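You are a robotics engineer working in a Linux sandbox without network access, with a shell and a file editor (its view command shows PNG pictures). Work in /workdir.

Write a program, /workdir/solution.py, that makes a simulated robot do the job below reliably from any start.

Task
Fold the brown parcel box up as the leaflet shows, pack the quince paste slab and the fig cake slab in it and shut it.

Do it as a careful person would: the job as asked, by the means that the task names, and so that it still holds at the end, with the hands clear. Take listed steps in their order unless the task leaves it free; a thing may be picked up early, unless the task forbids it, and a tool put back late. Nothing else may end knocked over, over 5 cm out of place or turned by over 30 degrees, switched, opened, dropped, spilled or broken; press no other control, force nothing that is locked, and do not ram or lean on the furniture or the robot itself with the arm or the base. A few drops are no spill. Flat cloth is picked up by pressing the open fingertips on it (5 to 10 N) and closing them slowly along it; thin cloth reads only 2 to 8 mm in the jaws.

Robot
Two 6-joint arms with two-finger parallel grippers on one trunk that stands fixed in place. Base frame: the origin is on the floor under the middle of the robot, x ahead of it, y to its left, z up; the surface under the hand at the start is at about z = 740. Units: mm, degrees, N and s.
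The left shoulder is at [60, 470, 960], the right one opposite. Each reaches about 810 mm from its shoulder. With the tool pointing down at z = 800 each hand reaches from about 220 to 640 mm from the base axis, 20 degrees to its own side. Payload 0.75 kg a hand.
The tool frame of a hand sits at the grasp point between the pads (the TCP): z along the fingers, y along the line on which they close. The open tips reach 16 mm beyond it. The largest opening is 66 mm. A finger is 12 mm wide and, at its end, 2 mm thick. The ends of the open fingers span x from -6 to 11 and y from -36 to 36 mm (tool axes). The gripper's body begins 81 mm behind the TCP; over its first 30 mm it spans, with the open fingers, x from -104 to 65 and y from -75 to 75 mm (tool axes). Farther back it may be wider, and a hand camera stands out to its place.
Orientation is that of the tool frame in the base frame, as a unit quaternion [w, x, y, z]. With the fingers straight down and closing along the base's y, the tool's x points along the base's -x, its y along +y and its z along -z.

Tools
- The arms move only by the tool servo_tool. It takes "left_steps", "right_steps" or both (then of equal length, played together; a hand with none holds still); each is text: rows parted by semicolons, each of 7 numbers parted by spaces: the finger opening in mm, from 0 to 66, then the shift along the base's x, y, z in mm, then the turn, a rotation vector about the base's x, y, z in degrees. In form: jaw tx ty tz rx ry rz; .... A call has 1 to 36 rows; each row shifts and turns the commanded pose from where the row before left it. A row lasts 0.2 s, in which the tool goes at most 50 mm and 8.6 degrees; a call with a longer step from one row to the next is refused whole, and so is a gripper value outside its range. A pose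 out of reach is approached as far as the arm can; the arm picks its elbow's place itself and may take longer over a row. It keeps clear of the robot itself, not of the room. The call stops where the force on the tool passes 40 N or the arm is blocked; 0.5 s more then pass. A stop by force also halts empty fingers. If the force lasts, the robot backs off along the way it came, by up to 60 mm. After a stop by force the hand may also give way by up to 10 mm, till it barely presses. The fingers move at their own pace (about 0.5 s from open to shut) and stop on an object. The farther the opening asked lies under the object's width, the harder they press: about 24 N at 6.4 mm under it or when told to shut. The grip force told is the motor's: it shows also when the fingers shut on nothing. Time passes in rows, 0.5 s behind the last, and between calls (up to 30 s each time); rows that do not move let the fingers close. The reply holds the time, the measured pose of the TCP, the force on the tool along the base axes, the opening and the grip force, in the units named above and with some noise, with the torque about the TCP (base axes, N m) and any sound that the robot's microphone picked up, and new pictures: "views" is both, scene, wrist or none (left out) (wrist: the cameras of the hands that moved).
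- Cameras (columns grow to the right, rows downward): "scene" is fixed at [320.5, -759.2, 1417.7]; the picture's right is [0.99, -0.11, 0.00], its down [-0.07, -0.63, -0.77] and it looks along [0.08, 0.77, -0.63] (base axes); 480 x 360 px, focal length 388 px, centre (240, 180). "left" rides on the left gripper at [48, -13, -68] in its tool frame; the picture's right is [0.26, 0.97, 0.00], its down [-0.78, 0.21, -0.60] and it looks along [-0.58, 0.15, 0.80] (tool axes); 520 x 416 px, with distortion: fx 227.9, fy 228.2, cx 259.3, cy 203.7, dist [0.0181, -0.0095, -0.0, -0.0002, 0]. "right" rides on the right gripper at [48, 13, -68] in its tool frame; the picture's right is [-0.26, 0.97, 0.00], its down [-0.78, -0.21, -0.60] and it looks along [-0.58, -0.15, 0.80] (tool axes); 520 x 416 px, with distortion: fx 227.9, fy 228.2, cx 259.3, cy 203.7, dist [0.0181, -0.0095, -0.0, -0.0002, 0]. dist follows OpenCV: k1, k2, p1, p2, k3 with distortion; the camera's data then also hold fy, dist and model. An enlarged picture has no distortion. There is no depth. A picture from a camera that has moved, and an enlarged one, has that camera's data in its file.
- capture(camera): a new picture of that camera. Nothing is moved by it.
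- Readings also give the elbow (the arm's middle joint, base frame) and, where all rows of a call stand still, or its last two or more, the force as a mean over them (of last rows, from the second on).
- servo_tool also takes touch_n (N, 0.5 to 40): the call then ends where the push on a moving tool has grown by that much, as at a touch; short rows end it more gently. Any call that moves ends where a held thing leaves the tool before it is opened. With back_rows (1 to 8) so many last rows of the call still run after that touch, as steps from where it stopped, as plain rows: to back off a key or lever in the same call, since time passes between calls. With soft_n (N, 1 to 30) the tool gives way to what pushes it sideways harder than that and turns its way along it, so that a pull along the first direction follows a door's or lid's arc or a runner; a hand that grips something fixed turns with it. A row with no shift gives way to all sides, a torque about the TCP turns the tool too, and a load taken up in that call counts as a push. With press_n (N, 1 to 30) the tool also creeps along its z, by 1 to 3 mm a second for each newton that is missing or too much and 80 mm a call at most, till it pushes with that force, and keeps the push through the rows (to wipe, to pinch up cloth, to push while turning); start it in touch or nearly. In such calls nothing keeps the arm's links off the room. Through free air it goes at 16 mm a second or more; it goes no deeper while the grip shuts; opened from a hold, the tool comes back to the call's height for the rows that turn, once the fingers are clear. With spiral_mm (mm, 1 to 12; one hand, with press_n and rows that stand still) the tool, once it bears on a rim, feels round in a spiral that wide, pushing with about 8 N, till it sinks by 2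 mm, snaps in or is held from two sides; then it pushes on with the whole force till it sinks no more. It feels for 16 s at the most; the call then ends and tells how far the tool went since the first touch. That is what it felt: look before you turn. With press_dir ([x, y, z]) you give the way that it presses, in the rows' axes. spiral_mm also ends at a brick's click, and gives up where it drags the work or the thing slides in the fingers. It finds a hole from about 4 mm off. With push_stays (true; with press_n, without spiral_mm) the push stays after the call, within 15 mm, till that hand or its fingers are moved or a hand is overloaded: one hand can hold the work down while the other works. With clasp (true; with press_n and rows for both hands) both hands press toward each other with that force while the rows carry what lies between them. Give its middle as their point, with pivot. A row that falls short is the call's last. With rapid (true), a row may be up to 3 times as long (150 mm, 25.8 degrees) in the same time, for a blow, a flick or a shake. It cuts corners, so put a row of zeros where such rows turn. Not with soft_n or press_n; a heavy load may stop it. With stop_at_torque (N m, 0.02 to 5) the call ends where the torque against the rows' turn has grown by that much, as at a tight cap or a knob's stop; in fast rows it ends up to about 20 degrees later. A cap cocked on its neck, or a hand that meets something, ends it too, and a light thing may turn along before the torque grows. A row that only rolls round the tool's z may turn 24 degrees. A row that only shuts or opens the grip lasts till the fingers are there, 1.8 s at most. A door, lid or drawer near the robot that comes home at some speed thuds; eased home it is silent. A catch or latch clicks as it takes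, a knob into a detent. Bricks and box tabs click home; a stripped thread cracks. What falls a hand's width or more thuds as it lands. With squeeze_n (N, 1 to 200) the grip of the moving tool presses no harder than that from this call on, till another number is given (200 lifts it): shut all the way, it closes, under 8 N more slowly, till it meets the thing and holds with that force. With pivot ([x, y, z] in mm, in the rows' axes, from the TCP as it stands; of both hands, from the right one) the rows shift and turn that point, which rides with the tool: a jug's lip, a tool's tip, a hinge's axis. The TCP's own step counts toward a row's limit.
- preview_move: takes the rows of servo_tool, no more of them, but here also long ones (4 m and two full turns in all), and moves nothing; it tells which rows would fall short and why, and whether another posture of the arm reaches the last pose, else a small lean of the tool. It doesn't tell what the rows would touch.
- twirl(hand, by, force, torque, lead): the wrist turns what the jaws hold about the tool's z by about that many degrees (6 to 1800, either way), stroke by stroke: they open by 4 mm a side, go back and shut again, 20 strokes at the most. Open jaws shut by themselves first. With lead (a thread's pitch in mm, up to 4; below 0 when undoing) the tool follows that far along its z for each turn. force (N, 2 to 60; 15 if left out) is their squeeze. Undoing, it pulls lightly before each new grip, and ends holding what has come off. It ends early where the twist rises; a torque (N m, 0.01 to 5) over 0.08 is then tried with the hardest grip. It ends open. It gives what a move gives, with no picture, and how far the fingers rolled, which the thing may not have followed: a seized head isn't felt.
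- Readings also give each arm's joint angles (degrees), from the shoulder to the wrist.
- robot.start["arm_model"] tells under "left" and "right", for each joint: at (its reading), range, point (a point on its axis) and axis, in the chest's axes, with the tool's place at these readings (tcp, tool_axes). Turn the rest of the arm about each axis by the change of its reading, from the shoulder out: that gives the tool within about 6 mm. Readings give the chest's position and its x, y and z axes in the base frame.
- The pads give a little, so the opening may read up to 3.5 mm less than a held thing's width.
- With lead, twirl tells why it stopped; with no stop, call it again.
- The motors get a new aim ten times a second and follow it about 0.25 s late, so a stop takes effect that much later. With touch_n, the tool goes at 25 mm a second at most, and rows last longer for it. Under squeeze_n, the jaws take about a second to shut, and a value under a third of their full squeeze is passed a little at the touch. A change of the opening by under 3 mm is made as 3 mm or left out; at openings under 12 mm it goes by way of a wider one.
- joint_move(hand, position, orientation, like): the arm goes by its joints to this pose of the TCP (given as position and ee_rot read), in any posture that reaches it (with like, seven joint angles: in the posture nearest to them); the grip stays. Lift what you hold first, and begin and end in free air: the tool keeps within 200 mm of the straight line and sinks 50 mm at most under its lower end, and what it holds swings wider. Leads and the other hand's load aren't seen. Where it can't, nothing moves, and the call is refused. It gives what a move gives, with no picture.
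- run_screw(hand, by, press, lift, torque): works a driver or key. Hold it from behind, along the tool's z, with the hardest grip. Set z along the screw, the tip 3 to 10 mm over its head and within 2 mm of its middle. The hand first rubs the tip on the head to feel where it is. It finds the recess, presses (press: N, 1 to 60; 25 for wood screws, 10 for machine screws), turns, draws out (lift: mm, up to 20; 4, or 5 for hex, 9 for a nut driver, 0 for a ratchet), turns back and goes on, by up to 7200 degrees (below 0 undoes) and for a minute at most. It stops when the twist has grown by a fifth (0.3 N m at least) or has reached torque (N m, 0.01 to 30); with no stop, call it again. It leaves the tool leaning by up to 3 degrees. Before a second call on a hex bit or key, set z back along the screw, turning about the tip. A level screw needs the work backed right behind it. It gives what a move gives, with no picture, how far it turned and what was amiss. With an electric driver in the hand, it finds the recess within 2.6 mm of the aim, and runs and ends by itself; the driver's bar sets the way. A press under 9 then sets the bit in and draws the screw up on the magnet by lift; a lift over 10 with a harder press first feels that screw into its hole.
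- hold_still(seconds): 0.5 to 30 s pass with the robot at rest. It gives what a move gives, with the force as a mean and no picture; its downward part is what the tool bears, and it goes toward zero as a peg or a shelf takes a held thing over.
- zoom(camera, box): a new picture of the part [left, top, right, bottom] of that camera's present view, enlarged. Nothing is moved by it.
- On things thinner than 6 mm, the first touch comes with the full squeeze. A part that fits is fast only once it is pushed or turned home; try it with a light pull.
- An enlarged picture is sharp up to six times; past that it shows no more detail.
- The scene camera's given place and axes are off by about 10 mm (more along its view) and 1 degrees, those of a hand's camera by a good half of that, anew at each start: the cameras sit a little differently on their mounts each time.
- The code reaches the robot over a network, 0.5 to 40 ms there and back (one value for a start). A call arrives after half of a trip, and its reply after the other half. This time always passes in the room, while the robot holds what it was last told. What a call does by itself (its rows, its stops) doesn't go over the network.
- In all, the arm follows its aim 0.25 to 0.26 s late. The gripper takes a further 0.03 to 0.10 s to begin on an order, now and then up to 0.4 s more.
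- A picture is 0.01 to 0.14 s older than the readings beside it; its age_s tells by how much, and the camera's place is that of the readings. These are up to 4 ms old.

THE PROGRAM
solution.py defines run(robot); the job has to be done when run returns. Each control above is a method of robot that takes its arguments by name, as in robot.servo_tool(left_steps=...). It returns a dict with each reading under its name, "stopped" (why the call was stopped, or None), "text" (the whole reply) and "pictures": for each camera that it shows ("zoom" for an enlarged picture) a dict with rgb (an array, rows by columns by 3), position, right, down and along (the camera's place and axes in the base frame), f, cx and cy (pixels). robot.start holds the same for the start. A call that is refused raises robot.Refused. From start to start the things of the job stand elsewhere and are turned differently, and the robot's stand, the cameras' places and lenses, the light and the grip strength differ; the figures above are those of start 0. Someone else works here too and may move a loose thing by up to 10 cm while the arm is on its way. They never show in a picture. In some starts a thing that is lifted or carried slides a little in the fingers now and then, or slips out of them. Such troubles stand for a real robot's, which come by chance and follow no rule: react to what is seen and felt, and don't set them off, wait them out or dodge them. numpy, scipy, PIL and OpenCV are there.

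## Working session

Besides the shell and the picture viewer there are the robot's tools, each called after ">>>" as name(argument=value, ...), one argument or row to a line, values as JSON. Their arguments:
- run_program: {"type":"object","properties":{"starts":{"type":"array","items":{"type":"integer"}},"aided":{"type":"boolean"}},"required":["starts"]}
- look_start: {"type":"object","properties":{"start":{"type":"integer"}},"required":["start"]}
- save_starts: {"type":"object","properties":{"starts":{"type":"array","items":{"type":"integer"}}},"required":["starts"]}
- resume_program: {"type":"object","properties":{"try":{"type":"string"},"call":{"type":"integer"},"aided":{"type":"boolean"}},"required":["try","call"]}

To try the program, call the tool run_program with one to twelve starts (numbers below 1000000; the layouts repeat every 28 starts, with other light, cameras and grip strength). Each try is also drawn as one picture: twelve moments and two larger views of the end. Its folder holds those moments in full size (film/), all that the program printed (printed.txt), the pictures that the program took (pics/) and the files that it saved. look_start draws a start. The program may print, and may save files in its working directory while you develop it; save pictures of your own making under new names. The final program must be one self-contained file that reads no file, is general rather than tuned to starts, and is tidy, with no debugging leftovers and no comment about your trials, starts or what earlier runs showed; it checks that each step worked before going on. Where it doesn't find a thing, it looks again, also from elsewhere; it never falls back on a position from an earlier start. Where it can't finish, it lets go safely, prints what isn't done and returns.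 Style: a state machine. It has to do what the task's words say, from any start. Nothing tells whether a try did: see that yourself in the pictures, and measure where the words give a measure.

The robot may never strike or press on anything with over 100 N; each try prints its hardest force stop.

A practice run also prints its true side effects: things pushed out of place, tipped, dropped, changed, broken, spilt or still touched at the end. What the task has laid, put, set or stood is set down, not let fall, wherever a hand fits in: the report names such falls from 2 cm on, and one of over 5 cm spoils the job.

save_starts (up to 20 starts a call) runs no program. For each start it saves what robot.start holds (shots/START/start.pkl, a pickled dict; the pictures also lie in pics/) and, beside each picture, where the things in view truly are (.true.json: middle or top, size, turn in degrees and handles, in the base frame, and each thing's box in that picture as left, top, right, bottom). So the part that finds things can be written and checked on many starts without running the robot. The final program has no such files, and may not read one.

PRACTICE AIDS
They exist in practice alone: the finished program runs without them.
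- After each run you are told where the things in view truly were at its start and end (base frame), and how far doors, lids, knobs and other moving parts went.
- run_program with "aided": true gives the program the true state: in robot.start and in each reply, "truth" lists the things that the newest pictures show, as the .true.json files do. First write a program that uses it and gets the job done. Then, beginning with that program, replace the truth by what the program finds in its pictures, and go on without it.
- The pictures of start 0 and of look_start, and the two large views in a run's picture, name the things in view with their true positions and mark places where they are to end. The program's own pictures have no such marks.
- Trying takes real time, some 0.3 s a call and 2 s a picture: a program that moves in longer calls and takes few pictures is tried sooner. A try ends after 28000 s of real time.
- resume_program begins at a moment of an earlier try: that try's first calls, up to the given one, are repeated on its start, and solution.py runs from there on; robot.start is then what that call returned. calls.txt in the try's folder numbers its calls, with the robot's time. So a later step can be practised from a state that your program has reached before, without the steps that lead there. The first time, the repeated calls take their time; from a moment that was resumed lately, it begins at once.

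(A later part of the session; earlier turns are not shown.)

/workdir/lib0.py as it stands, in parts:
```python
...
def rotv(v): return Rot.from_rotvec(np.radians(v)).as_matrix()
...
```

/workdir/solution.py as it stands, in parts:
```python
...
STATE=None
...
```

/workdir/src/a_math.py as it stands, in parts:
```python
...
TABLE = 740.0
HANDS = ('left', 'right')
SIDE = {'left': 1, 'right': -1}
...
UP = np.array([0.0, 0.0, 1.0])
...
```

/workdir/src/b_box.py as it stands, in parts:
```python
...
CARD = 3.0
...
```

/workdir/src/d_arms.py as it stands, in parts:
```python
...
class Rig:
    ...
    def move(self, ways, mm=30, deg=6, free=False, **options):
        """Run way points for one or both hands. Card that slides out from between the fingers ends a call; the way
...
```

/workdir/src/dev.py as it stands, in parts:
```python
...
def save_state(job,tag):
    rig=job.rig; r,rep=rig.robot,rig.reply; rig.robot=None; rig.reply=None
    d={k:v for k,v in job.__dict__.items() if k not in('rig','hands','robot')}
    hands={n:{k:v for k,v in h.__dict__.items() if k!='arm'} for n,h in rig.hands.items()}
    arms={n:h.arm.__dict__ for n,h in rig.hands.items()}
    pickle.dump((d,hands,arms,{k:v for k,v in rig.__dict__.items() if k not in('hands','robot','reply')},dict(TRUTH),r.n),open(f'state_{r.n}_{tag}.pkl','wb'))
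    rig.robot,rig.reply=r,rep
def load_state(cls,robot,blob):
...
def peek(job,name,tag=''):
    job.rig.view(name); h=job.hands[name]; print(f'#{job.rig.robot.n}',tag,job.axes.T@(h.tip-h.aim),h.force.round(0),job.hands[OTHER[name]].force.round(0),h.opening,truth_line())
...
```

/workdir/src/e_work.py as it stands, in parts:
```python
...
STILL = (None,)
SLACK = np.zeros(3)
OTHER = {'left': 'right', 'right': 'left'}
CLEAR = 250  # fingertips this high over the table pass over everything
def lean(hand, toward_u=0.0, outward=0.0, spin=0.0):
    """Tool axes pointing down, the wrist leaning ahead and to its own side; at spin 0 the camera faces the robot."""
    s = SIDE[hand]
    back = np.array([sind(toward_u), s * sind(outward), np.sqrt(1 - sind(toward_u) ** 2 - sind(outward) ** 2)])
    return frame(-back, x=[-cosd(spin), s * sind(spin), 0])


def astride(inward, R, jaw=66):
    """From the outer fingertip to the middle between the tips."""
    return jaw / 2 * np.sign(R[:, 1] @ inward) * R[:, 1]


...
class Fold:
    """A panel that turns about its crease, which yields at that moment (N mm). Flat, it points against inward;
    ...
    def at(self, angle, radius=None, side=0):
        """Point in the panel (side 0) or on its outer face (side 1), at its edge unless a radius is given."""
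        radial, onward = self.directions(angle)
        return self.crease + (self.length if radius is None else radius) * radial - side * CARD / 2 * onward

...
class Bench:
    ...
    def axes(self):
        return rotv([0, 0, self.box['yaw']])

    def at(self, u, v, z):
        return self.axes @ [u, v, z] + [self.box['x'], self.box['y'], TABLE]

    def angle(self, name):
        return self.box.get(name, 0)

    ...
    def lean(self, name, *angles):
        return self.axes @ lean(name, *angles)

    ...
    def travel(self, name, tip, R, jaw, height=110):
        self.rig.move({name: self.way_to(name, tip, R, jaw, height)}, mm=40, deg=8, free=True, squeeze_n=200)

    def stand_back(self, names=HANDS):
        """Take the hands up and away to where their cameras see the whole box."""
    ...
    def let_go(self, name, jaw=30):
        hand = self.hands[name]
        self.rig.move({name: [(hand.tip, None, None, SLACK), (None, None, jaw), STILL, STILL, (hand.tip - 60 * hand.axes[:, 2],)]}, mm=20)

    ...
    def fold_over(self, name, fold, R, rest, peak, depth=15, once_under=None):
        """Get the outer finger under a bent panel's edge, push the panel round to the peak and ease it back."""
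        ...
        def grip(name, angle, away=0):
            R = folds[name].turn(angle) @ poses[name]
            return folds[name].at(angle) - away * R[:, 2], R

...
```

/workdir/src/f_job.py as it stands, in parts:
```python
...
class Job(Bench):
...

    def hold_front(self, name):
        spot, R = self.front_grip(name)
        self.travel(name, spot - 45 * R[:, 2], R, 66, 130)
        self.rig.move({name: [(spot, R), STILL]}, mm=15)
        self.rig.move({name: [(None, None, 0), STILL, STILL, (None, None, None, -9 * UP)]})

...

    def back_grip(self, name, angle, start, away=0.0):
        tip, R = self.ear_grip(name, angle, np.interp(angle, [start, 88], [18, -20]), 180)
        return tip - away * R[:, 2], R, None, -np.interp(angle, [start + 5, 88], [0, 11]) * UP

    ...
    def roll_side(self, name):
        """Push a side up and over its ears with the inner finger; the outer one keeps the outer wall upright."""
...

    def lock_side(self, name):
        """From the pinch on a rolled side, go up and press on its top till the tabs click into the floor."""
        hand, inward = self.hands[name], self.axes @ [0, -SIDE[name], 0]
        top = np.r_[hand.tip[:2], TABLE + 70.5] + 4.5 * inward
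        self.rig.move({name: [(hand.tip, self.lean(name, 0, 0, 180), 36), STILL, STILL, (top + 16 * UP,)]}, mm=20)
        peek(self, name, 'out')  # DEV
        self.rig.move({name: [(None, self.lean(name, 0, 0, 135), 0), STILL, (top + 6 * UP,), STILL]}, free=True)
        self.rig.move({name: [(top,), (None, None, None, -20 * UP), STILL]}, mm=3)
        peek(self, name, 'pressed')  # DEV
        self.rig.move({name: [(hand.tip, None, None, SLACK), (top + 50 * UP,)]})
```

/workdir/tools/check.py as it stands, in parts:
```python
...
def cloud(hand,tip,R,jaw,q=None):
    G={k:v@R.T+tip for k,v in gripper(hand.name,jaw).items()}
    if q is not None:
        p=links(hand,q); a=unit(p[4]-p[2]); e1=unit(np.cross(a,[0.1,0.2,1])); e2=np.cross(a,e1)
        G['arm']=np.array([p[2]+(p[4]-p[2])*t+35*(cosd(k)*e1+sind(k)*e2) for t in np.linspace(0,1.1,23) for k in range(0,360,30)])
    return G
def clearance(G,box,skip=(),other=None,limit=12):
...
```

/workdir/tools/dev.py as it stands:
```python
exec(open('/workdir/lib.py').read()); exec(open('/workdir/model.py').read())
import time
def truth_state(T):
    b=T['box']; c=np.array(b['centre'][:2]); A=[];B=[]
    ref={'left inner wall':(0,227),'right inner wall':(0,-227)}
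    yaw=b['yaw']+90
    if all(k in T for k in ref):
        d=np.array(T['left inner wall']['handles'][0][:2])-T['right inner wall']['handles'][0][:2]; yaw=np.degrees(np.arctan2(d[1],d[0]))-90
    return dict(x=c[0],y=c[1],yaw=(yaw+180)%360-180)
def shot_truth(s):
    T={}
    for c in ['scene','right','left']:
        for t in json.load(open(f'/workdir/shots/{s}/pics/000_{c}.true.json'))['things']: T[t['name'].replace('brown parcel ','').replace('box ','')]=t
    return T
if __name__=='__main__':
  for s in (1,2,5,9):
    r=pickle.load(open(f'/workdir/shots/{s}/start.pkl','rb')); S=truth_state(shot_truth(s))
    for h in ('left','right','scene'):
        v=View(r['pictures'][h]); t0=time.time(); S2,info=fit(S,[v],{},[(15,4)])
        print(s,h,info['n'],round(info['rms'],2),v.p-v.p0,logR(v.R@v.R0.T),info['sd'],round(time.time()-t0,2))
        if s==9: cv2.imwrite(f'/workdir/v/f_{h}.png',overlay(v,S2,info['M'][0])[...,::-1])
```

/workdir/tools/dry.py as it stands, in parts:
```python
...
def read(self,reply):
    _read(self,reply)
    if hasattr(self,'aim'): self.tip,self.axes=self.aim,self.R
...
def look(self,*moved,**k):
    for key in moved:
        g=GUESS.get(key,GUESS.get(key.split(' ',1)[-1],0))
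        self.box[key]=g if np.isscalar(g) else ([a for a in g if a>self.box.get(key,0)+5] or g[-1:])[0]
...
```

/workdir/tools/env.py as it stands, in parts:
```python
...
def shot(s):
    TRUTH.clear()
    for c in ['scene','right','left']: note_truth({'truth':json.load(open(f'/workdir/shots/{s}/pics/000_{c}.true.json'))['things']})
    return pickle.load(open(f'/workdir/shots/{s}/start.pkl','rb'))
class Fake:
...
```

```bash
cd /workdir; cat tools/build.py tools/dry.py tools/check.py tools/sheet.py tools/env.py; ls runs | tail -5; ls runs/085_start0 runs/085_start0/pics
```

```text
"""build.py exp.py [state.pkl]  -> solution.py (dev);  build.py final -> tidy solution.py"""
import sys,glob,base64
parts=sorted(glob.glob('/workdir/src/[a-y]_*.py'))
src=''.join(open(p).read() for p in parts)
if sys.argv[1]=='final':
    src+=open('/workdir/src/z_run.py').read()
    src=''.join(l for l in src.splitlines(True) if not l.rstrip().endswith('# DEV'))
else:
    src+=open('/workdir/src/dev.py').read()
    src+='\nSTATE=%r\n'%(base64.b64encode(open(sys.argv[2],'rb').read()).decode() if len(sys.argv)>2 else None)
    src+=open(sys.argv[1]).read()
open('/workdir/solution.py','w').write(src); compile(src,'solution.py','exec')
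"""Kinematic dry run of solution.py (dev build): prints REACH / SINGULAR warnings.  GUESS gives the angles that looks return."""
import pickle,base64,builtins,sys
G={}; exec(open('/workdir/solution.py').read(),G)
import numpy as np
from scipy.spatial.transform import Rotation
GUESS={'back ear':88,'top':0,'back':[30,44],'front':[41,74],'front ear':[70,89],'outer':42,'wing':[65,88],'flap':[50,88],'lid':40}; GUESS.update(G.get('GUESS',{}))
class Dry:
    Refused=RuntimeError
    def __init__(s):
        s.start=pickle.load(open('/workdir/shots/0/start.pkl','rb'))
        s.arm={n:G['Arm'](s.start['arm_model'][n],np.array(s.start['chest position'],float)) for n in G['HANDS']}
        s.r=dict(s.start); s.cmd={}; s.q={}; s.rows=0
        if G['STATE']: H=pickle.loads(base64.b64decode(G['STATE']))[1]
        else: H={n:G['Hand'](n,s.start).__dict__ for n in s.arm}
        for n in s.arm: s.cmd[n]=H[n]['command']; s.q[n]=H[n]['joints']; s.set(n,H[n]['jaw'])
        s.start=dict(s.r)
    def set(s,n,jaw):
        s.q[n]=s.arm[n].inverse(*s.cmd[n],s.q[n])[0]; p,R=s.arm[n].forward(s.q[n]); x,y,z,w=Rotation.from_matrix(R).as_quat()
        s.r.update({n+'_position':p,n+'_ee_rot':[w,x,y,z],n+'_joint angles':np.insert(s.q[n],2,0),n+'_opening':max(jaw,2.),'stopped':None,n+'_torque':[0,0,0]})
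    def servo_tool(s,**k):
        for n in s.arm:
            for row in filter(None,k.get(n+'_steps','').split(';')):
                v=np.array(row.split(),float); s.cmd[n]=(s.cmd[n][0]+v[1:4],G['rotv'](v[4:])@s.cmd[n][1]); s.set(n,v[0]); s.rows+=1
        return dict(s.r)
    def hold_still(s,**k): return dict(s.r)
def sync(self):
    if not hasattr(self,'q'): self.q=self.joints; self.command=self.arm.forward(self.q)
    self.aim,self.R=self.arm.forward(self.q+self.offset); self.aim=self.aim+self.R@G['TIP']; self.push=np.zeros(3); self.lead=np.zeros(6)
G['Hand'].sync=sync
_read=G['Hand'].read
def read(self,reply):
    _read(self,reply)
    if hasattr(self,'aim'): self.tip,self.axes=self.aim,self.R
G['Hand'].read=read
G['remark']=lambda rig:G['WARNED'].clear()
for f in('snap','peek','save_state','closeup','truth'): G[f]=lambda job,*a,f=f,**k:builtins.print(' .',f,*a)
G['Rig'].view=lambda self,*a,**k:None
def look(self,*moved,**k):
    for key in moved:
        g=GUESS.get(key,GUESS.get(key.split(' ',1)[-1],0))
        self.box[key]=g if np.isscalar(g) else ([a for a in g if a>self.box.get(key,0)+5] or g[-1:])[0]
G['Bench'].look=look
def survey(self): self.box=dict(zip(('x','y','yaw'),map(float,sys.argv[1:4]))) if len(sys.argv)>3 else {'x':331,'y':38,'yaw':1}; self.stand_back()
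G['Job'].survey=survey
G['print']=lambda *a,**k:builtins.print(*a) if a and isinstance(a[0],str) and a[0] in('REACH','SINGULAR','==') else None
if __name__=='__main__':
    d=Dry(); G['run'](d); print(d.rows,'rows')
exec(open('/workdir/tools/env.py').read())
exec(open('/workdir/tools/posture.py').read())
def _box(x,y,z,st=6):
    g=[np.linspace(a,b,max(2,int(abs(b-a)/st)+1)) for a,b in (x,y,z)]
    P=np.stack(np.meshgrid(*g,indexing='ij'),-1); m=np.ones(P.shape[:3],bool); m[1:-1,1:-1,1:-1]=False
    return P[m]
def _finger():
    out=[]
    for z in np.r_[np.arange(0,30,2),np.arange(30,89,4)]:
        x0=np.interp(z,[0,65,73,74,88],[-1.5,-27.5,-27,-20,-20]); x1=np.interp(z,[0,50,62,73,74,88],[8.5,19,27.5,27,20,20])
        y0=np.interp(z,[0,72,88],[0,6.3,7]); y1=np.interp(z,[0,49,70,88],[1.2,23,26.5,26.5])
        out.append(_box((x0,x1),(y0,y1),(-z,-z),2 if z<30 else 4))
    return np.unique(np.vstack(out),axis=0)
FINGER=_finger()
def gripper(name,jaw):
    s=SIDE[name]
    parts={'f+':FINGER+[0,jaw/2,0],'f-':FINGER*[1,-1,1]-[0,jaw/2,0],'rail':_box((-19,19),(-76,76),(-113,-88)),'cam':_box((19,69),(-s*36,s*10),(-112,-78)),
           'block':np.vstack([_box((-115,-65),(-25,25),(-152,-110)),_box((-65,-39),(-20,20),(-150,-128))]),'body':_box((-39,30),(-35,35),(-235,-103),10)}
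    return {k:v-[3.5,0,0] for k,v in parts.items()}
def poly_sd(P,poly):
    a=np.array(poly,float); b=np.roll(a,-1,0); d=b-a
    t=np.clip(((P[:,None]-a)*d).sum(-1)/(d*d).sum(-1),0,1); dist=np.linalg.norm(P[:,None]-a-t[...,None]*d,axis=-1).min(1)
    cr=((a[:,1]>P[:,None,1])!=(b[:,1]>P[:,None,1]))&(P[:,None,0]<a[:,0]+(P[:,None,1]-a[:,1])*d[:,0]/np.where(d[:,1]==0,1e-9,d[:,1]))
    return np.where(cr.sum(1)%2==1,-dist,dist)
def links(hand,q):
    arm=hand.arm; R,t=np.eye(3),np.zeros(3); pts=[]
    for axis,point,turn in zip(arm.axes,arm.points,q-arm.at):
        pts.append(R@point+t); Q=rotv(axis*turn); R,t=R@Q,R@(point-Q@point)+t
    return pts
def cloud(hand,tip,R,jaw,q=None):
    G={k:v@R.T+tip for k,v in gripper(hand.name,jaw).items()}
    if q is not None:
        p=links(hand,q); a=unit(p[4]-p[2]); e1=unit(np.cross(a,[0.1,0.2,1])); e2=np.cross(a,e1)
        G['arm']=np.array([p[2]+(p[4]-p[2])*t+35*(cosd(k)*e1+sind(k)*e2) for t in np.linspace(0,1.1,23) for k in range(0,360,30)])
    return G
def clearance(G,box,skip=(),other=None,limit=12):
    places=placed(box); out={}
    for k,P in G.items():
        out[k,'table']=P[:,2].min()-TABLE
        d=np.c_[P[:,0]-180,P[:,2]-833,773-P[:,2]]; out[k,'platform']=(np.linalg.norm(np.maximum(d,0),axis=1)+np.minimum(d.max(1),0)).min()
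        for n in NAMES:
            if n in skip: continue
            R,t=places[n]; L=(P-t)@R; dz=np.abs(L[:,2]-1.5)-1.5; near=dz<limit
            if near.any():
                sd=poly_sd(L[near,:2],PANELS[n][3]); d=np.c_[sd,dz[near]]; v=np.linalg.norm(np.maximum(d,0),axis=1)+np.minimum(d.max(1),0)
                if v.min()<0.5:
                    ins=sd<0; v=np.minimum(v.min(),0)
                    if k[0]!='f' or 1:
                        cross=(np.abs(L[near,2]-1.5)<3)&ins
                        if cross.any() and (L[near,2][ins]>3).any() and (L[near,2][ins]<0).any(): v=min(v,sd[cross].min())
                out[k,n]=float(np.min(v))
        if other is not None:
            from scipy.spatial import cKDTree
            out[k,'other']=cKDTree(np.vstack(list(other.values()))).query(P)[0].min()-limit
    return ' '.join(f"{a}/{short(b)}:{v:.0f}" for (a,b),v in sorted(out.items(),key=lambda kv:kv[1]) if v<limit)
def fake_rig():
    return Rig(Fake(shot(0)))
def goto(hand,tip,R,jaw=None):
    hand.rows(hand.path([(tip,R,jaw)],30,6)); return hand.q
from scipy.spatial import cKDTree
def box_cloud(box,skip=(),step=5):
    places=placed(box); out=[]
    for n in NAMES:
        if n in skip: continue
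        poly=np.array(PANELS[n][3],float); lo,hi=poly.min(0),poly.max(0)
        g=np.stack(np.meshgrid(*[np.linspace(a,b,int((b-a)/step)+2) for a,b in zip(lo,hi)]),-1).reshape(-1,2)
        g=g[poly_sd(g,poly)<0.1]; R,t=places[n]; out.append(np.c_[g,np.full(len(g),1.5)]@R.T+t)
    P=np.vstack(out); return P[P[:,2]>TABLE+5]
def hand_cloud(hand,tip,R,jaw):
    return np.vstack(list(cloud(hand,tip,R,jaw,hand.posture(tip,R,False)).values()))
def platform_gap(P):
    d=np.c_[P[:,0]-180,P[:,2]-833,773-P[:,2]]; return (np.linalg.norm(np.maximum(d,0),axis=1)+np.minimum(d.max(1),0)).min()
def best_holder(job,name,obstacles,us,vs,tus=(-20,-10,0,10),tilts=(0,10,20,30,40,50),spins=(-100,-90,-60,-30,0,30,60,90,120,150,180),top=6):
    """obstacles: points in the room. Prints the best pose for each v."""
    tree=cKDTree(np.vstack(obstacles)); h=job.hands[name]; G=np.vstack([p[::2] for p in gripper(name,0).values()])
    for v in vs:
        out=[]
        for u in us:
            for tu in tus:
                for t in tilts:
                    for sp in spins:
                        P=G@job.lean(name,tu,t,sp).T+job.at(u,v,3)
                        out.append((min(tree.query(P,distance_upper_bound=40)[0].min(),platform_gap(P),40),u,tu,t,sp))
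        out.sort(key=lambda r:-r[0]); n=0
        for c,u,tu,t,sp in out[:150]:
            tip,R=job.at(u,v,3),job.lean(name,tu,t,sp); q=h.posture(tip,R,False); p,Q=h.arm.forward(q)
            if np.linalg.norm(p+Q@TIP-tip)<0.5 and np.linalg.norm(log_rot(Q@R.T))<0.5 and q[4]>20 and abs(q[5])<165:
                print(f'v={v} clear {c:.0f} u={u} lean({tu},{t},{sp})',q.round(0)); n+=1
                if n>=top: break
import sys,glob
from PIL import Image,ImageDraw
def sheet(fs,out,n=3,w=520,h=416,rot=False):
    W=Image.new('RGB',(w*n,h*((len(fs)+n-1)//n)))
    for i,f in enumerate(fs):
        im=Image.open(f).convert('RGB')
        if rot: im=im.rotate(180)
        s=min(w/im.width,h/im.height)
        if abs(s-1)>0.1: im=im.resize((int(im.width*s),int(im.height*s)),Image.LANCZOS)
        ImageDraw.Draw(im).text((3,3),f.split('/')[-1][:-4],fill=(255,255,0))
        W.paste(im,(w*(i%n),h*(i//n)))
    W.save(out)
if __name__=='__main__':
    import argparse
    p=argparse.ArgumentParser();p.add_argument('fs',nargs='+');p.add_argument('-o',default='v/a.png');p.add_argument('-n',type=int,default=3);p.add_argument('-w',type=int,default=520);p.add_argument('-r',action='store_true')
    a=p.parse_args(); sheet(a.fs,a.o,a.n,a.w,int(a.w*0.8),a.r)
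import glob,json
exec(''.join(open(p).read() for p in sorted(glob.glob('/workdir/src/[a-y]_*.py')))+open('/workdir/src/dev.py').read())
def shot(s):
    TRUTH.clear()
    for c in ['scene','right','left']: note_truth({'truth':json.load(open(f'/workdir/shots/{s}/pics/000_{c}.true.json'))['things']})
    return pickle.load(open(f'/workdir/shots/{s}/start.pkl','rb'))
class Fake:
    def __init__(s,r): s.start=r
081_start0
082_start0
083_start0
084_start0
085_start0
runs/085_start0:
calls.txt
film
film.png
pics
printed.txt
solution.py
state_214_tilted.pkl

runs/085_start0/pics:
251_left.json
251_left.png
253_left.json
253_left.png
255_left.json
255_left.png
257_left.json
257_left.png
```

View /workdir/start0/pics/000_scene.png

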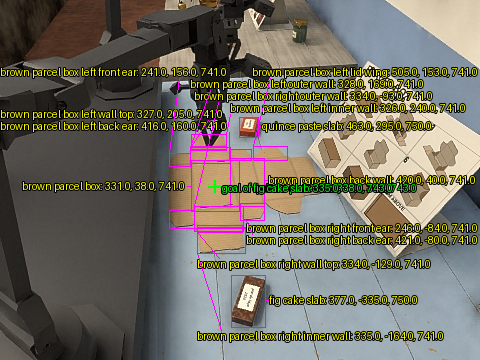

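View /workdir/runs/085_start0/film.png

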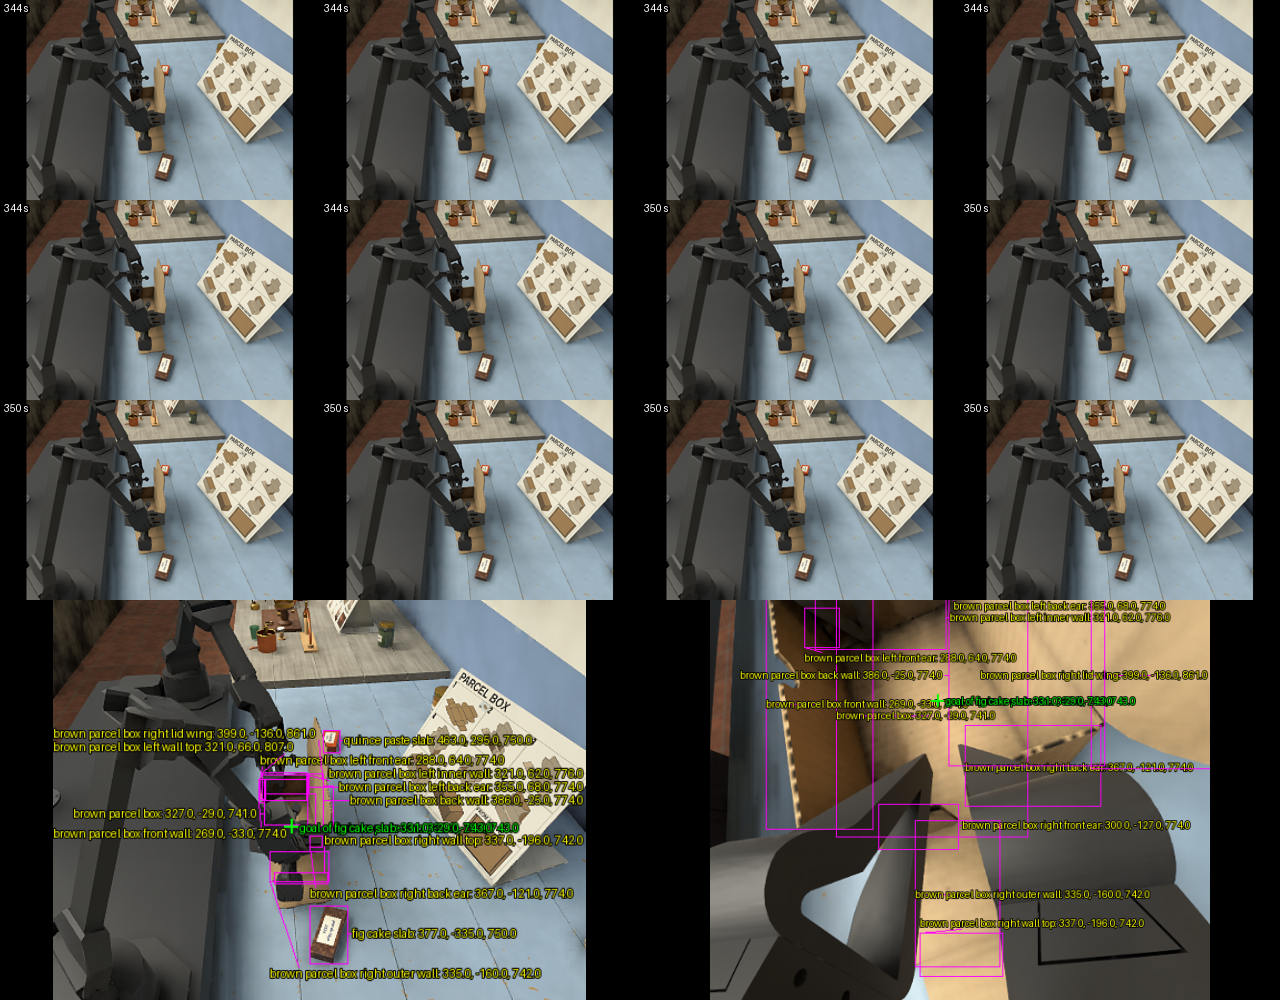

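```bash
cd /workdir && cat runs/085_start0/printed.txt; cat runs/081_start0/printed.txt; sed -n '/^def run/,$p' runs/081_start0/solution.py; sed -n '/^def run/,$p' runs/082_start0/solution.py; cat runs/082_start0/printed.txt; cat tools/posture.py; ls runs/08*/state* runs/07*/state*
```

```text
#212 push z12.8 [-0.1  0.4 -0.2] [-3.  2. 22.] [-2. -1. 22.] 8.3 T[327,-29,741 y4 t0] back=85 front=87 lbe=90 lfe=90 li=106 lo=90 lt=74 rbe=92 rfe=88
NOTE  ['heard=click, click', 'SOUND heard: click, click']
#214 t6 z12.3 5.0 [ 0.  -4.4 -0.5] [ 2. -5. 16.] [-3. -1. 23.] 9.0 T[327,-29,741 y4 t0] back=85 front=87 lbe=90 lfe=90 li=100 lo=90 lt=80 rbe=92 rfe=88
#216 open [-1.1  8.4 -9.4] [ 4. -8. -2.] [-4. -2. 23.] 35.8 T[327,-29,741 y4 t0] back=86 front=88 lbe=90 lfe=90 li=99 lo=90 lt=80 rbe=92 rfe=88
  truth T[346,-28,742 y4 t0] lbe=88 lfe=90 rbe=89 rfe=87
#161 under [ 0.6  0.9 -0.7] [-4.  6.  2.] [-4. -8.  2.] 65.9 T[349,-25,755 y4 t14] back=34 front=86 lbe=88 lfe=90 rbe=89 rfe=87
#163 lowered [-0.2 -0.5 -0.4] [-3.  4.  2.] [3. 3. 5.] 65.9 T[345,-28,741 y4 t0] back=34 front=86 lbe=88 lfe=90 li=2 lo=5 lt=3 rbe=89 rfe=87
#165 peak [ 0.2 -2.5 -4. ] [-3.  6.  1.] [2. 0. 6.] 28.6 T[345,-28,741 y4 t0] back=34 front=85 lbe=88 lfe=90 li=7 lo=85 lt=7 rbe=89 rfe=87
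  look#171 106 x=360.2/332.0 y=-25.8/-32.0 yaw=3.1/7.0 front=72.7/67.9 back=31.8/33.4 lo=41.8/39.2 lfe=89.6/89.5~2 lbe=88.5/88.5~2 rfe=86.6/86.6~2 rbe=89.1/89.0~2 
  truth T[332,-32,773 y7 t33] front=68 lbe=88 lfe=90 lo=39 rbe=89 rfe=87
#178 pinched [-1.3  0.5 -3.5] [ 9. -8.  0.] [6. 6. 0.] 2.0 T[332,-32,773 y7 t33] back=34 front=68 lbe=89 lfe=90 lo=39 rbe=89 rfe=87
#180 raised [-2.5  0.   4.5] [-3. -2. 16.] [6. 6. 0.] 2.1 T[320,-32,742 y7 t0] back=52 front=68 lbe=90 lfe=90 lo=39 rbe=89 rfe=87
  truth T[320,-32,742 y7 t0] back=52 front=68 lbe=90 lfe=90 lo=39 rbe=89 rfe=87
  truth T[325,-28,741 y4 t0] back=79 front=68 lbe=91 lfe=90 lo=39 rbe=89 rfe=87
  truth T[326,-28,741 y4 t0] back=81 front=68 lbe=91 lfe=90 lo=39 rbe=89 rfe=87
#195 landed [ 2.2  0.8 -0.6] [ 2.  1. 10.] [-3. -4. 10.] 17.4 T[326,-28,741 y4 t0] back=84 front=69 lbe=91 lfe=90 lo=39 rbe=89 rfe=87
#197 braced [-1.3 -0.2 -1. ] [-4. -1. 23.] [-3. -2. 10.] 15.4 T[326,-28,741 y4 t0] back=85 front=86 lbe=90 lfe=90 lo=39 rbe=90 rfe=86
  truth T[326,-27,741 y4 t0] front=86 lbe=90 lfe=90 lo=29 rbe=89 rfe=85
#204 upright [ 0.9  0.2 -1. ] [-3.  6.  1.] [-2. -1. 24.] 63.6 T[328,-33,741 y3 t0] back=85 front=87 lfe=90 li=4 lo=84 lt=5 rbe=96 rfe=92
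#206 broken [ 0.5  1.1 -2.5] [-3.  7.  4.] [-4. -0. 23.] 54.5 T[328,-33,741 y3 t0] front=87 lbe=90 lfe=90 li=12 lo=90 lt=67 rbe=96 rfe=92
#208 half [ 2.6 -0.8  0.5] [-1.  4.  4.] [-3. -0. 22.] 43.0 T[328,-33,741 y3 t0] back=85 front=87 lbe=90 lfe=90 li=39 lo=90 lt=97 rbe=96 rfe=92
#210 down [ 1.1 -6.8  4.4] [-2.  0.  7.] [-1. -1. 22.] 21.7 T[328,-33,741 y3 t0] back=85 front=87 lbe=89 lfe=90 li=66 lo=89 lt=96 rbe=96 rfe=92
#212 pinch [  1.4 -11.8   7.2] [ 0. -4.  5.] [-2.  0. 24.] 20.3 T[328,-33,741 y3 t0] back=85 front=87 lbe=89 lfe=89 li=67 lo=89 lt=96 rbe=96 rfe=92
#214 open [ 0.7 -8.7  6.1] [-0. -3.  7.] [-2. -2. 22.] 25.6 T[327,-32,741 y4 t0] back=85 front=87 lbe=89 lfe=89 li=67 lo=89 lt=95 rbe=94 rfe=91
def run(robot):
    job=load_state(Job,robot,STATE); rig=job.rig; R,L=job.hands['right'],job.hands['left']
    job.stand_back(); truth(job)
    job.crease_side('left'); truth(job); save_state(job,'lside')
    if job.box['left outer']<20: return
    job.raise_back('left'); 
    for i in range(3):
        truth(job); e=87-job.box['back']
        if abs(e)<3: break
        rig.move({'left':[(L.aim-UP*e*0.3,),STILL,STILL]},mm=2)
    job.brace('right'); job.let_go('left'); truth(job); save_state(job,'braced')
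    job.roll_side('left'); save_state(job,'pinch')
    rig.move({'left': [job.fork('left', 106, 20, 0, 24), STILL, STILL]}); peek(job,'left','open')
def run(robot):
    job=load_state(Job,robot,STATE); rig=job.rig; R,L=job.hands['right'],job.hands['left']
    job.roll_side('left'); save_state(job,'pinch')
    rig.move({'left': [(None,None,26), STILL, STILL]}); peek(job,'left','open')
#204 upright [ 0.3 -0.2 -0.9] [-4.  5.  1.] [-3. -0. 24.] 63.6 T[328,-33,741 y3 t0] back=85 front=87 lbe=90 lfe=90 li=4 lo=84 lt=5 rbe=96
#206 broken [ 0.7  0.3 -2. ] [-3.  6.  4.] [-3. -2. 23.] 54.5 T[328,-33,741 y3 t0] back=85 front=87 lbe=90 lfe=90 li=12 lo=90 lt=67 rbe=96 rfe=93
#208 down [0. 0. 0.] [-3.  2.  6.] [-2. -2. 24.] 28.1 T[328,-33,741 y3 t0] back=85 front=87 lbe=89 lfe=89 li=67 lo=89 lt=95 rbe=96 rfe=92
[-18.2  80.3  12.6]
#210 pinch [-0.8 -2.7  0.1] [  6. -18.  -3.] [-3.  1. 24.] 8.5 T[327,-29,741 y4 t0] back=85 front=87 lbe=90 lfe=90 li=111 lo=90 lt=69 rbe=92
#212 open [ 0.1  4.2 -3.3] [ 4. -7. -1.] [-3. -1. 24.] 26.0 T[327,-29,741 y4 t0] back=85 front=87 lbe=90 lfe=90 li=109 lo=90 lt=69 rbe=92
def posture(self, tip, R, flipped):
    """Joint angles for a pose, with the wrist bent the usual way or the other."""
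    best = (np.inf, None)
    for roll in (-130, -45, 45, 130):
        for twist in (-120, 0, 120):
            seed = np.array([35, 30, 110, roll, -50 if flipped else 50, twist], float)
            q, miss = self.arm.inverse(tip - R @ TIP, R, seed)
            best = min(best, (miss + 100 * ((q[4] < 0) != flipped), q), key=lambda pair: pair[0])
            if best[0] < 0.1:
                return best[1]
    return best[1]

Hand.posture=posture
runs/071_start0/state_112_stand.pkl
runs/071_start0/state_128_bend.pkl
runs/071_start0/state_141_ears.pkl
runs/072_start0/state_164_lside.pkl
runs/073_start0/state_164_lside.pkl
runs/075_start0/state_150_held.pkl
runs/076_start0/state_167_lside.pkl
runs/076_start0/state_189_held.pkl
runs/076_start0/state_198_pinch.pkl
runs/077_start0/state_200_eased.pkl
runs/077_start0/state_211_pinch.pkl
runs/078_start0/state_189_held.pkl
runs/078_start0/state_202_braced.pkl
runs/079_start0/state_217_pinch.pkl
runs/079_start0/state_224_out.pkl
runs/080_start0/state_174_lside.pkl
runs/081_start0/state_174_lside.pkl
runs/081_start0/state_201_braced.pkl
runs/081_start0/state_212_pinch.pkl
runs/082_start0/state_210_pinch.pkl
runs/083_start0/state_220_llock.pkl
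runs/084_start0/state_213_slid.pkl
runs/085_start0/state_214_tilted.pkl
```

```bash
cd /workdir
python3 - <<'EOF'
import re
s=open('/workdir/src/f_job.py').read()
a=s.index("    def lock_side(self, name):")
s=s[:a]+'''    def lock_side(self, name):
        """From the pinch on a rolled side, press down and lean the outer finger on its top till the tabs click in."""
        s, tip, R = SIDE[name], self.hands[name].tip, self.lean(name, 0, 0, 180)
        corner = np.r_[tip[:2], TABLE + 67] + self.axes @ [0, s * 4.5, 0]
        for tilt in (0, 6, 10, 14, 18):
            Q = rotv(self.axes[:, 0] * s * tilt)
            spot = corner + Q @ (tip - corner - self.axes @ [0, s * max(0, tilt - 5) * 0.48, 0])
            self.rig.move({name: [(spot, Q @ R, 0, -14 * UP), STILL]}, deg=2)
            peek(self, name, f'tilt {tilt}')  # DEV
            if 'click' in self.rig.reply.get('heard', ''):
                return True
        return False
'''
a=s.index("    def hold_front(self, name):"); b=s.index("    def back_grip(")
s=s[:a]+'''    def wall_grip(self, name, tipped=0):
        """Pose that pinches that hand's finished side wall, with the box tipped toward it by about that angle."""
        heel, Q = self.at(0, SIDE[name] * 99.7, 0), rotv(self.axes[:, 0] * SIDE[name] * (4 - tipped))
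        return heel + Q @ (self.at(-18, SIDE[name] * 95, 20) - heel), Q @ self.lean(name, -4, 0, 180)

    def pinch(self, name, grip):
        spot, R = grip(name)
        self.travel(name, spot - (TABLE + 85 - spot[2]) * R[:, 2], R, 66, 130)
        self.rig.move({name: [(spot, R), STILL]}, mm=15)
        self.rig.move({name: [(None, None, 0), STILL, STILL, (None, None, None, -9 * UP)]})

    def crease_side(self, name, grip):
        """The other hand tips the box up by that grip, so that a finger gets under the flat side, and holds it
        down while the finger pushes the side nearly upright."""
        s, other = SIDE[name], OTHER[name]

        def hold_down():
            peek(self, name, 'under')  # DEV
            self.rig.move({other: [grip(other), (None, None, None, -9 * UP), STILL]}, mm=8, deg=3)
            peek(self, name, 'lowered')  # DEV

        self.pinch(other, grip)
        self.rig.move({other: [(None, None, None, SLACK), grip(other, 13), STILL]}, mm=8, deg=3)
        fold = Fold(self.at(-30, s * 98.2, CARD / 2), self.axes @ [0, -s, 0], 136.4, 230)
        self.fold_over(name, fold, self.lean(name, 0, 33, 0), 8, 92, once_under=hold_down)
        self.stand_back([name])
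        self.look(name + ' outer', hands=[name])

'''+s[b:]
open('/workdir/src/f_job.py','w').write(s)
EOF
cat > /tmp/c1.py <<'EOF'
exec(open('/workdir/tools/check.py').read())
job=Job(Fake(shot(0))); job.box={'x':360,'y':0,'yaw':0,'front':87,'back':86,'left outer':90,'left top':80,'left inner':99,**{f'{h} {w} ear':90 for h in HANDS for w in('front','back')}}
h=job.hands['right']
# stand-back post
tip=np.array([330,-190,TABLE+CLEAR]); print('post',clearance(cloud(h,tip,lean('right',0,0,10),66),job.box))
fold=Fold(job.at(-30,-98.2,1.5),job.axes@[0,1,0],136.4,230)
for args in((0,33,0),(-10,33,0),(0,33,20),(-10,33,15)):
  R=job.lean('right',*args); print(args)
  for a in (40,60,75,92):
    jaw=np.interp(a,[35,75,120],[66,32,22]); tip=fold.at(a,121,1)+astride(fold.inward,R,jaw)
    print(' ',a,clearance(cloud(h,tip,R,jaw),{**job.box,'right outer':a},skip=['right inner']))
EOF
python3 /tmp/c1.py
```

```text
post 
(0, 33, 0)
  40 
  60 
  75 
  92 
(-10, 33, 0)
  40 
  60 
  75 
  92 
(0, 33, 20)
  40 
  60 
  75 
  92 
(-10, 33, 15)
  40 
  60 
  75 
  92 
```

```bash
cd /workdir && cat > exp.py <<'EOF'
def run(robot):
    job=load_state(Job,robot,STATE); rig=job.rig; R,L=job.hands['right'],job.hands['left']
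    job.let_go('left',40); job.let_go('right',18); job.stand_back()
    job.box.update({'left outer':90,'left top':80,'left inner':99,'back':86,'front':87}); job.look('back'); save_state(job,'ldone')
    job.pinch('left',job.wall_grip); rig.move({'left':[(None,None,None,SLACK)]})
    job.box.update(x=360,y=0,yaw=0); rig.move({'left':[job.wall_grip('left',4),STILL]},mm=8,deg=2); job.let_go('left',40); job.stand_back(['left']); job.look(); save_state(job,'moved')
    job.crease_side('right',job.wall_grip); save_state(job,'rside')
    if job.angle('right outer')<20: return
    job.roll_side('right'); save_state(job,'pinch')
    print(job.lock_side('right'))
    job.let_go('right',40); job.let_go('left',40); job.stand_back()
    job.box.update({'right outer':90,'right top':80,'right inner':99}); job.look(); save_state(job,'rdone')
EOF
python3 tools/build.py exp.py runs/085_start0/state_214_tilted.pkl && python3 tools/dry.py | grep -v '^ \.'
```

```text
513 rows
```

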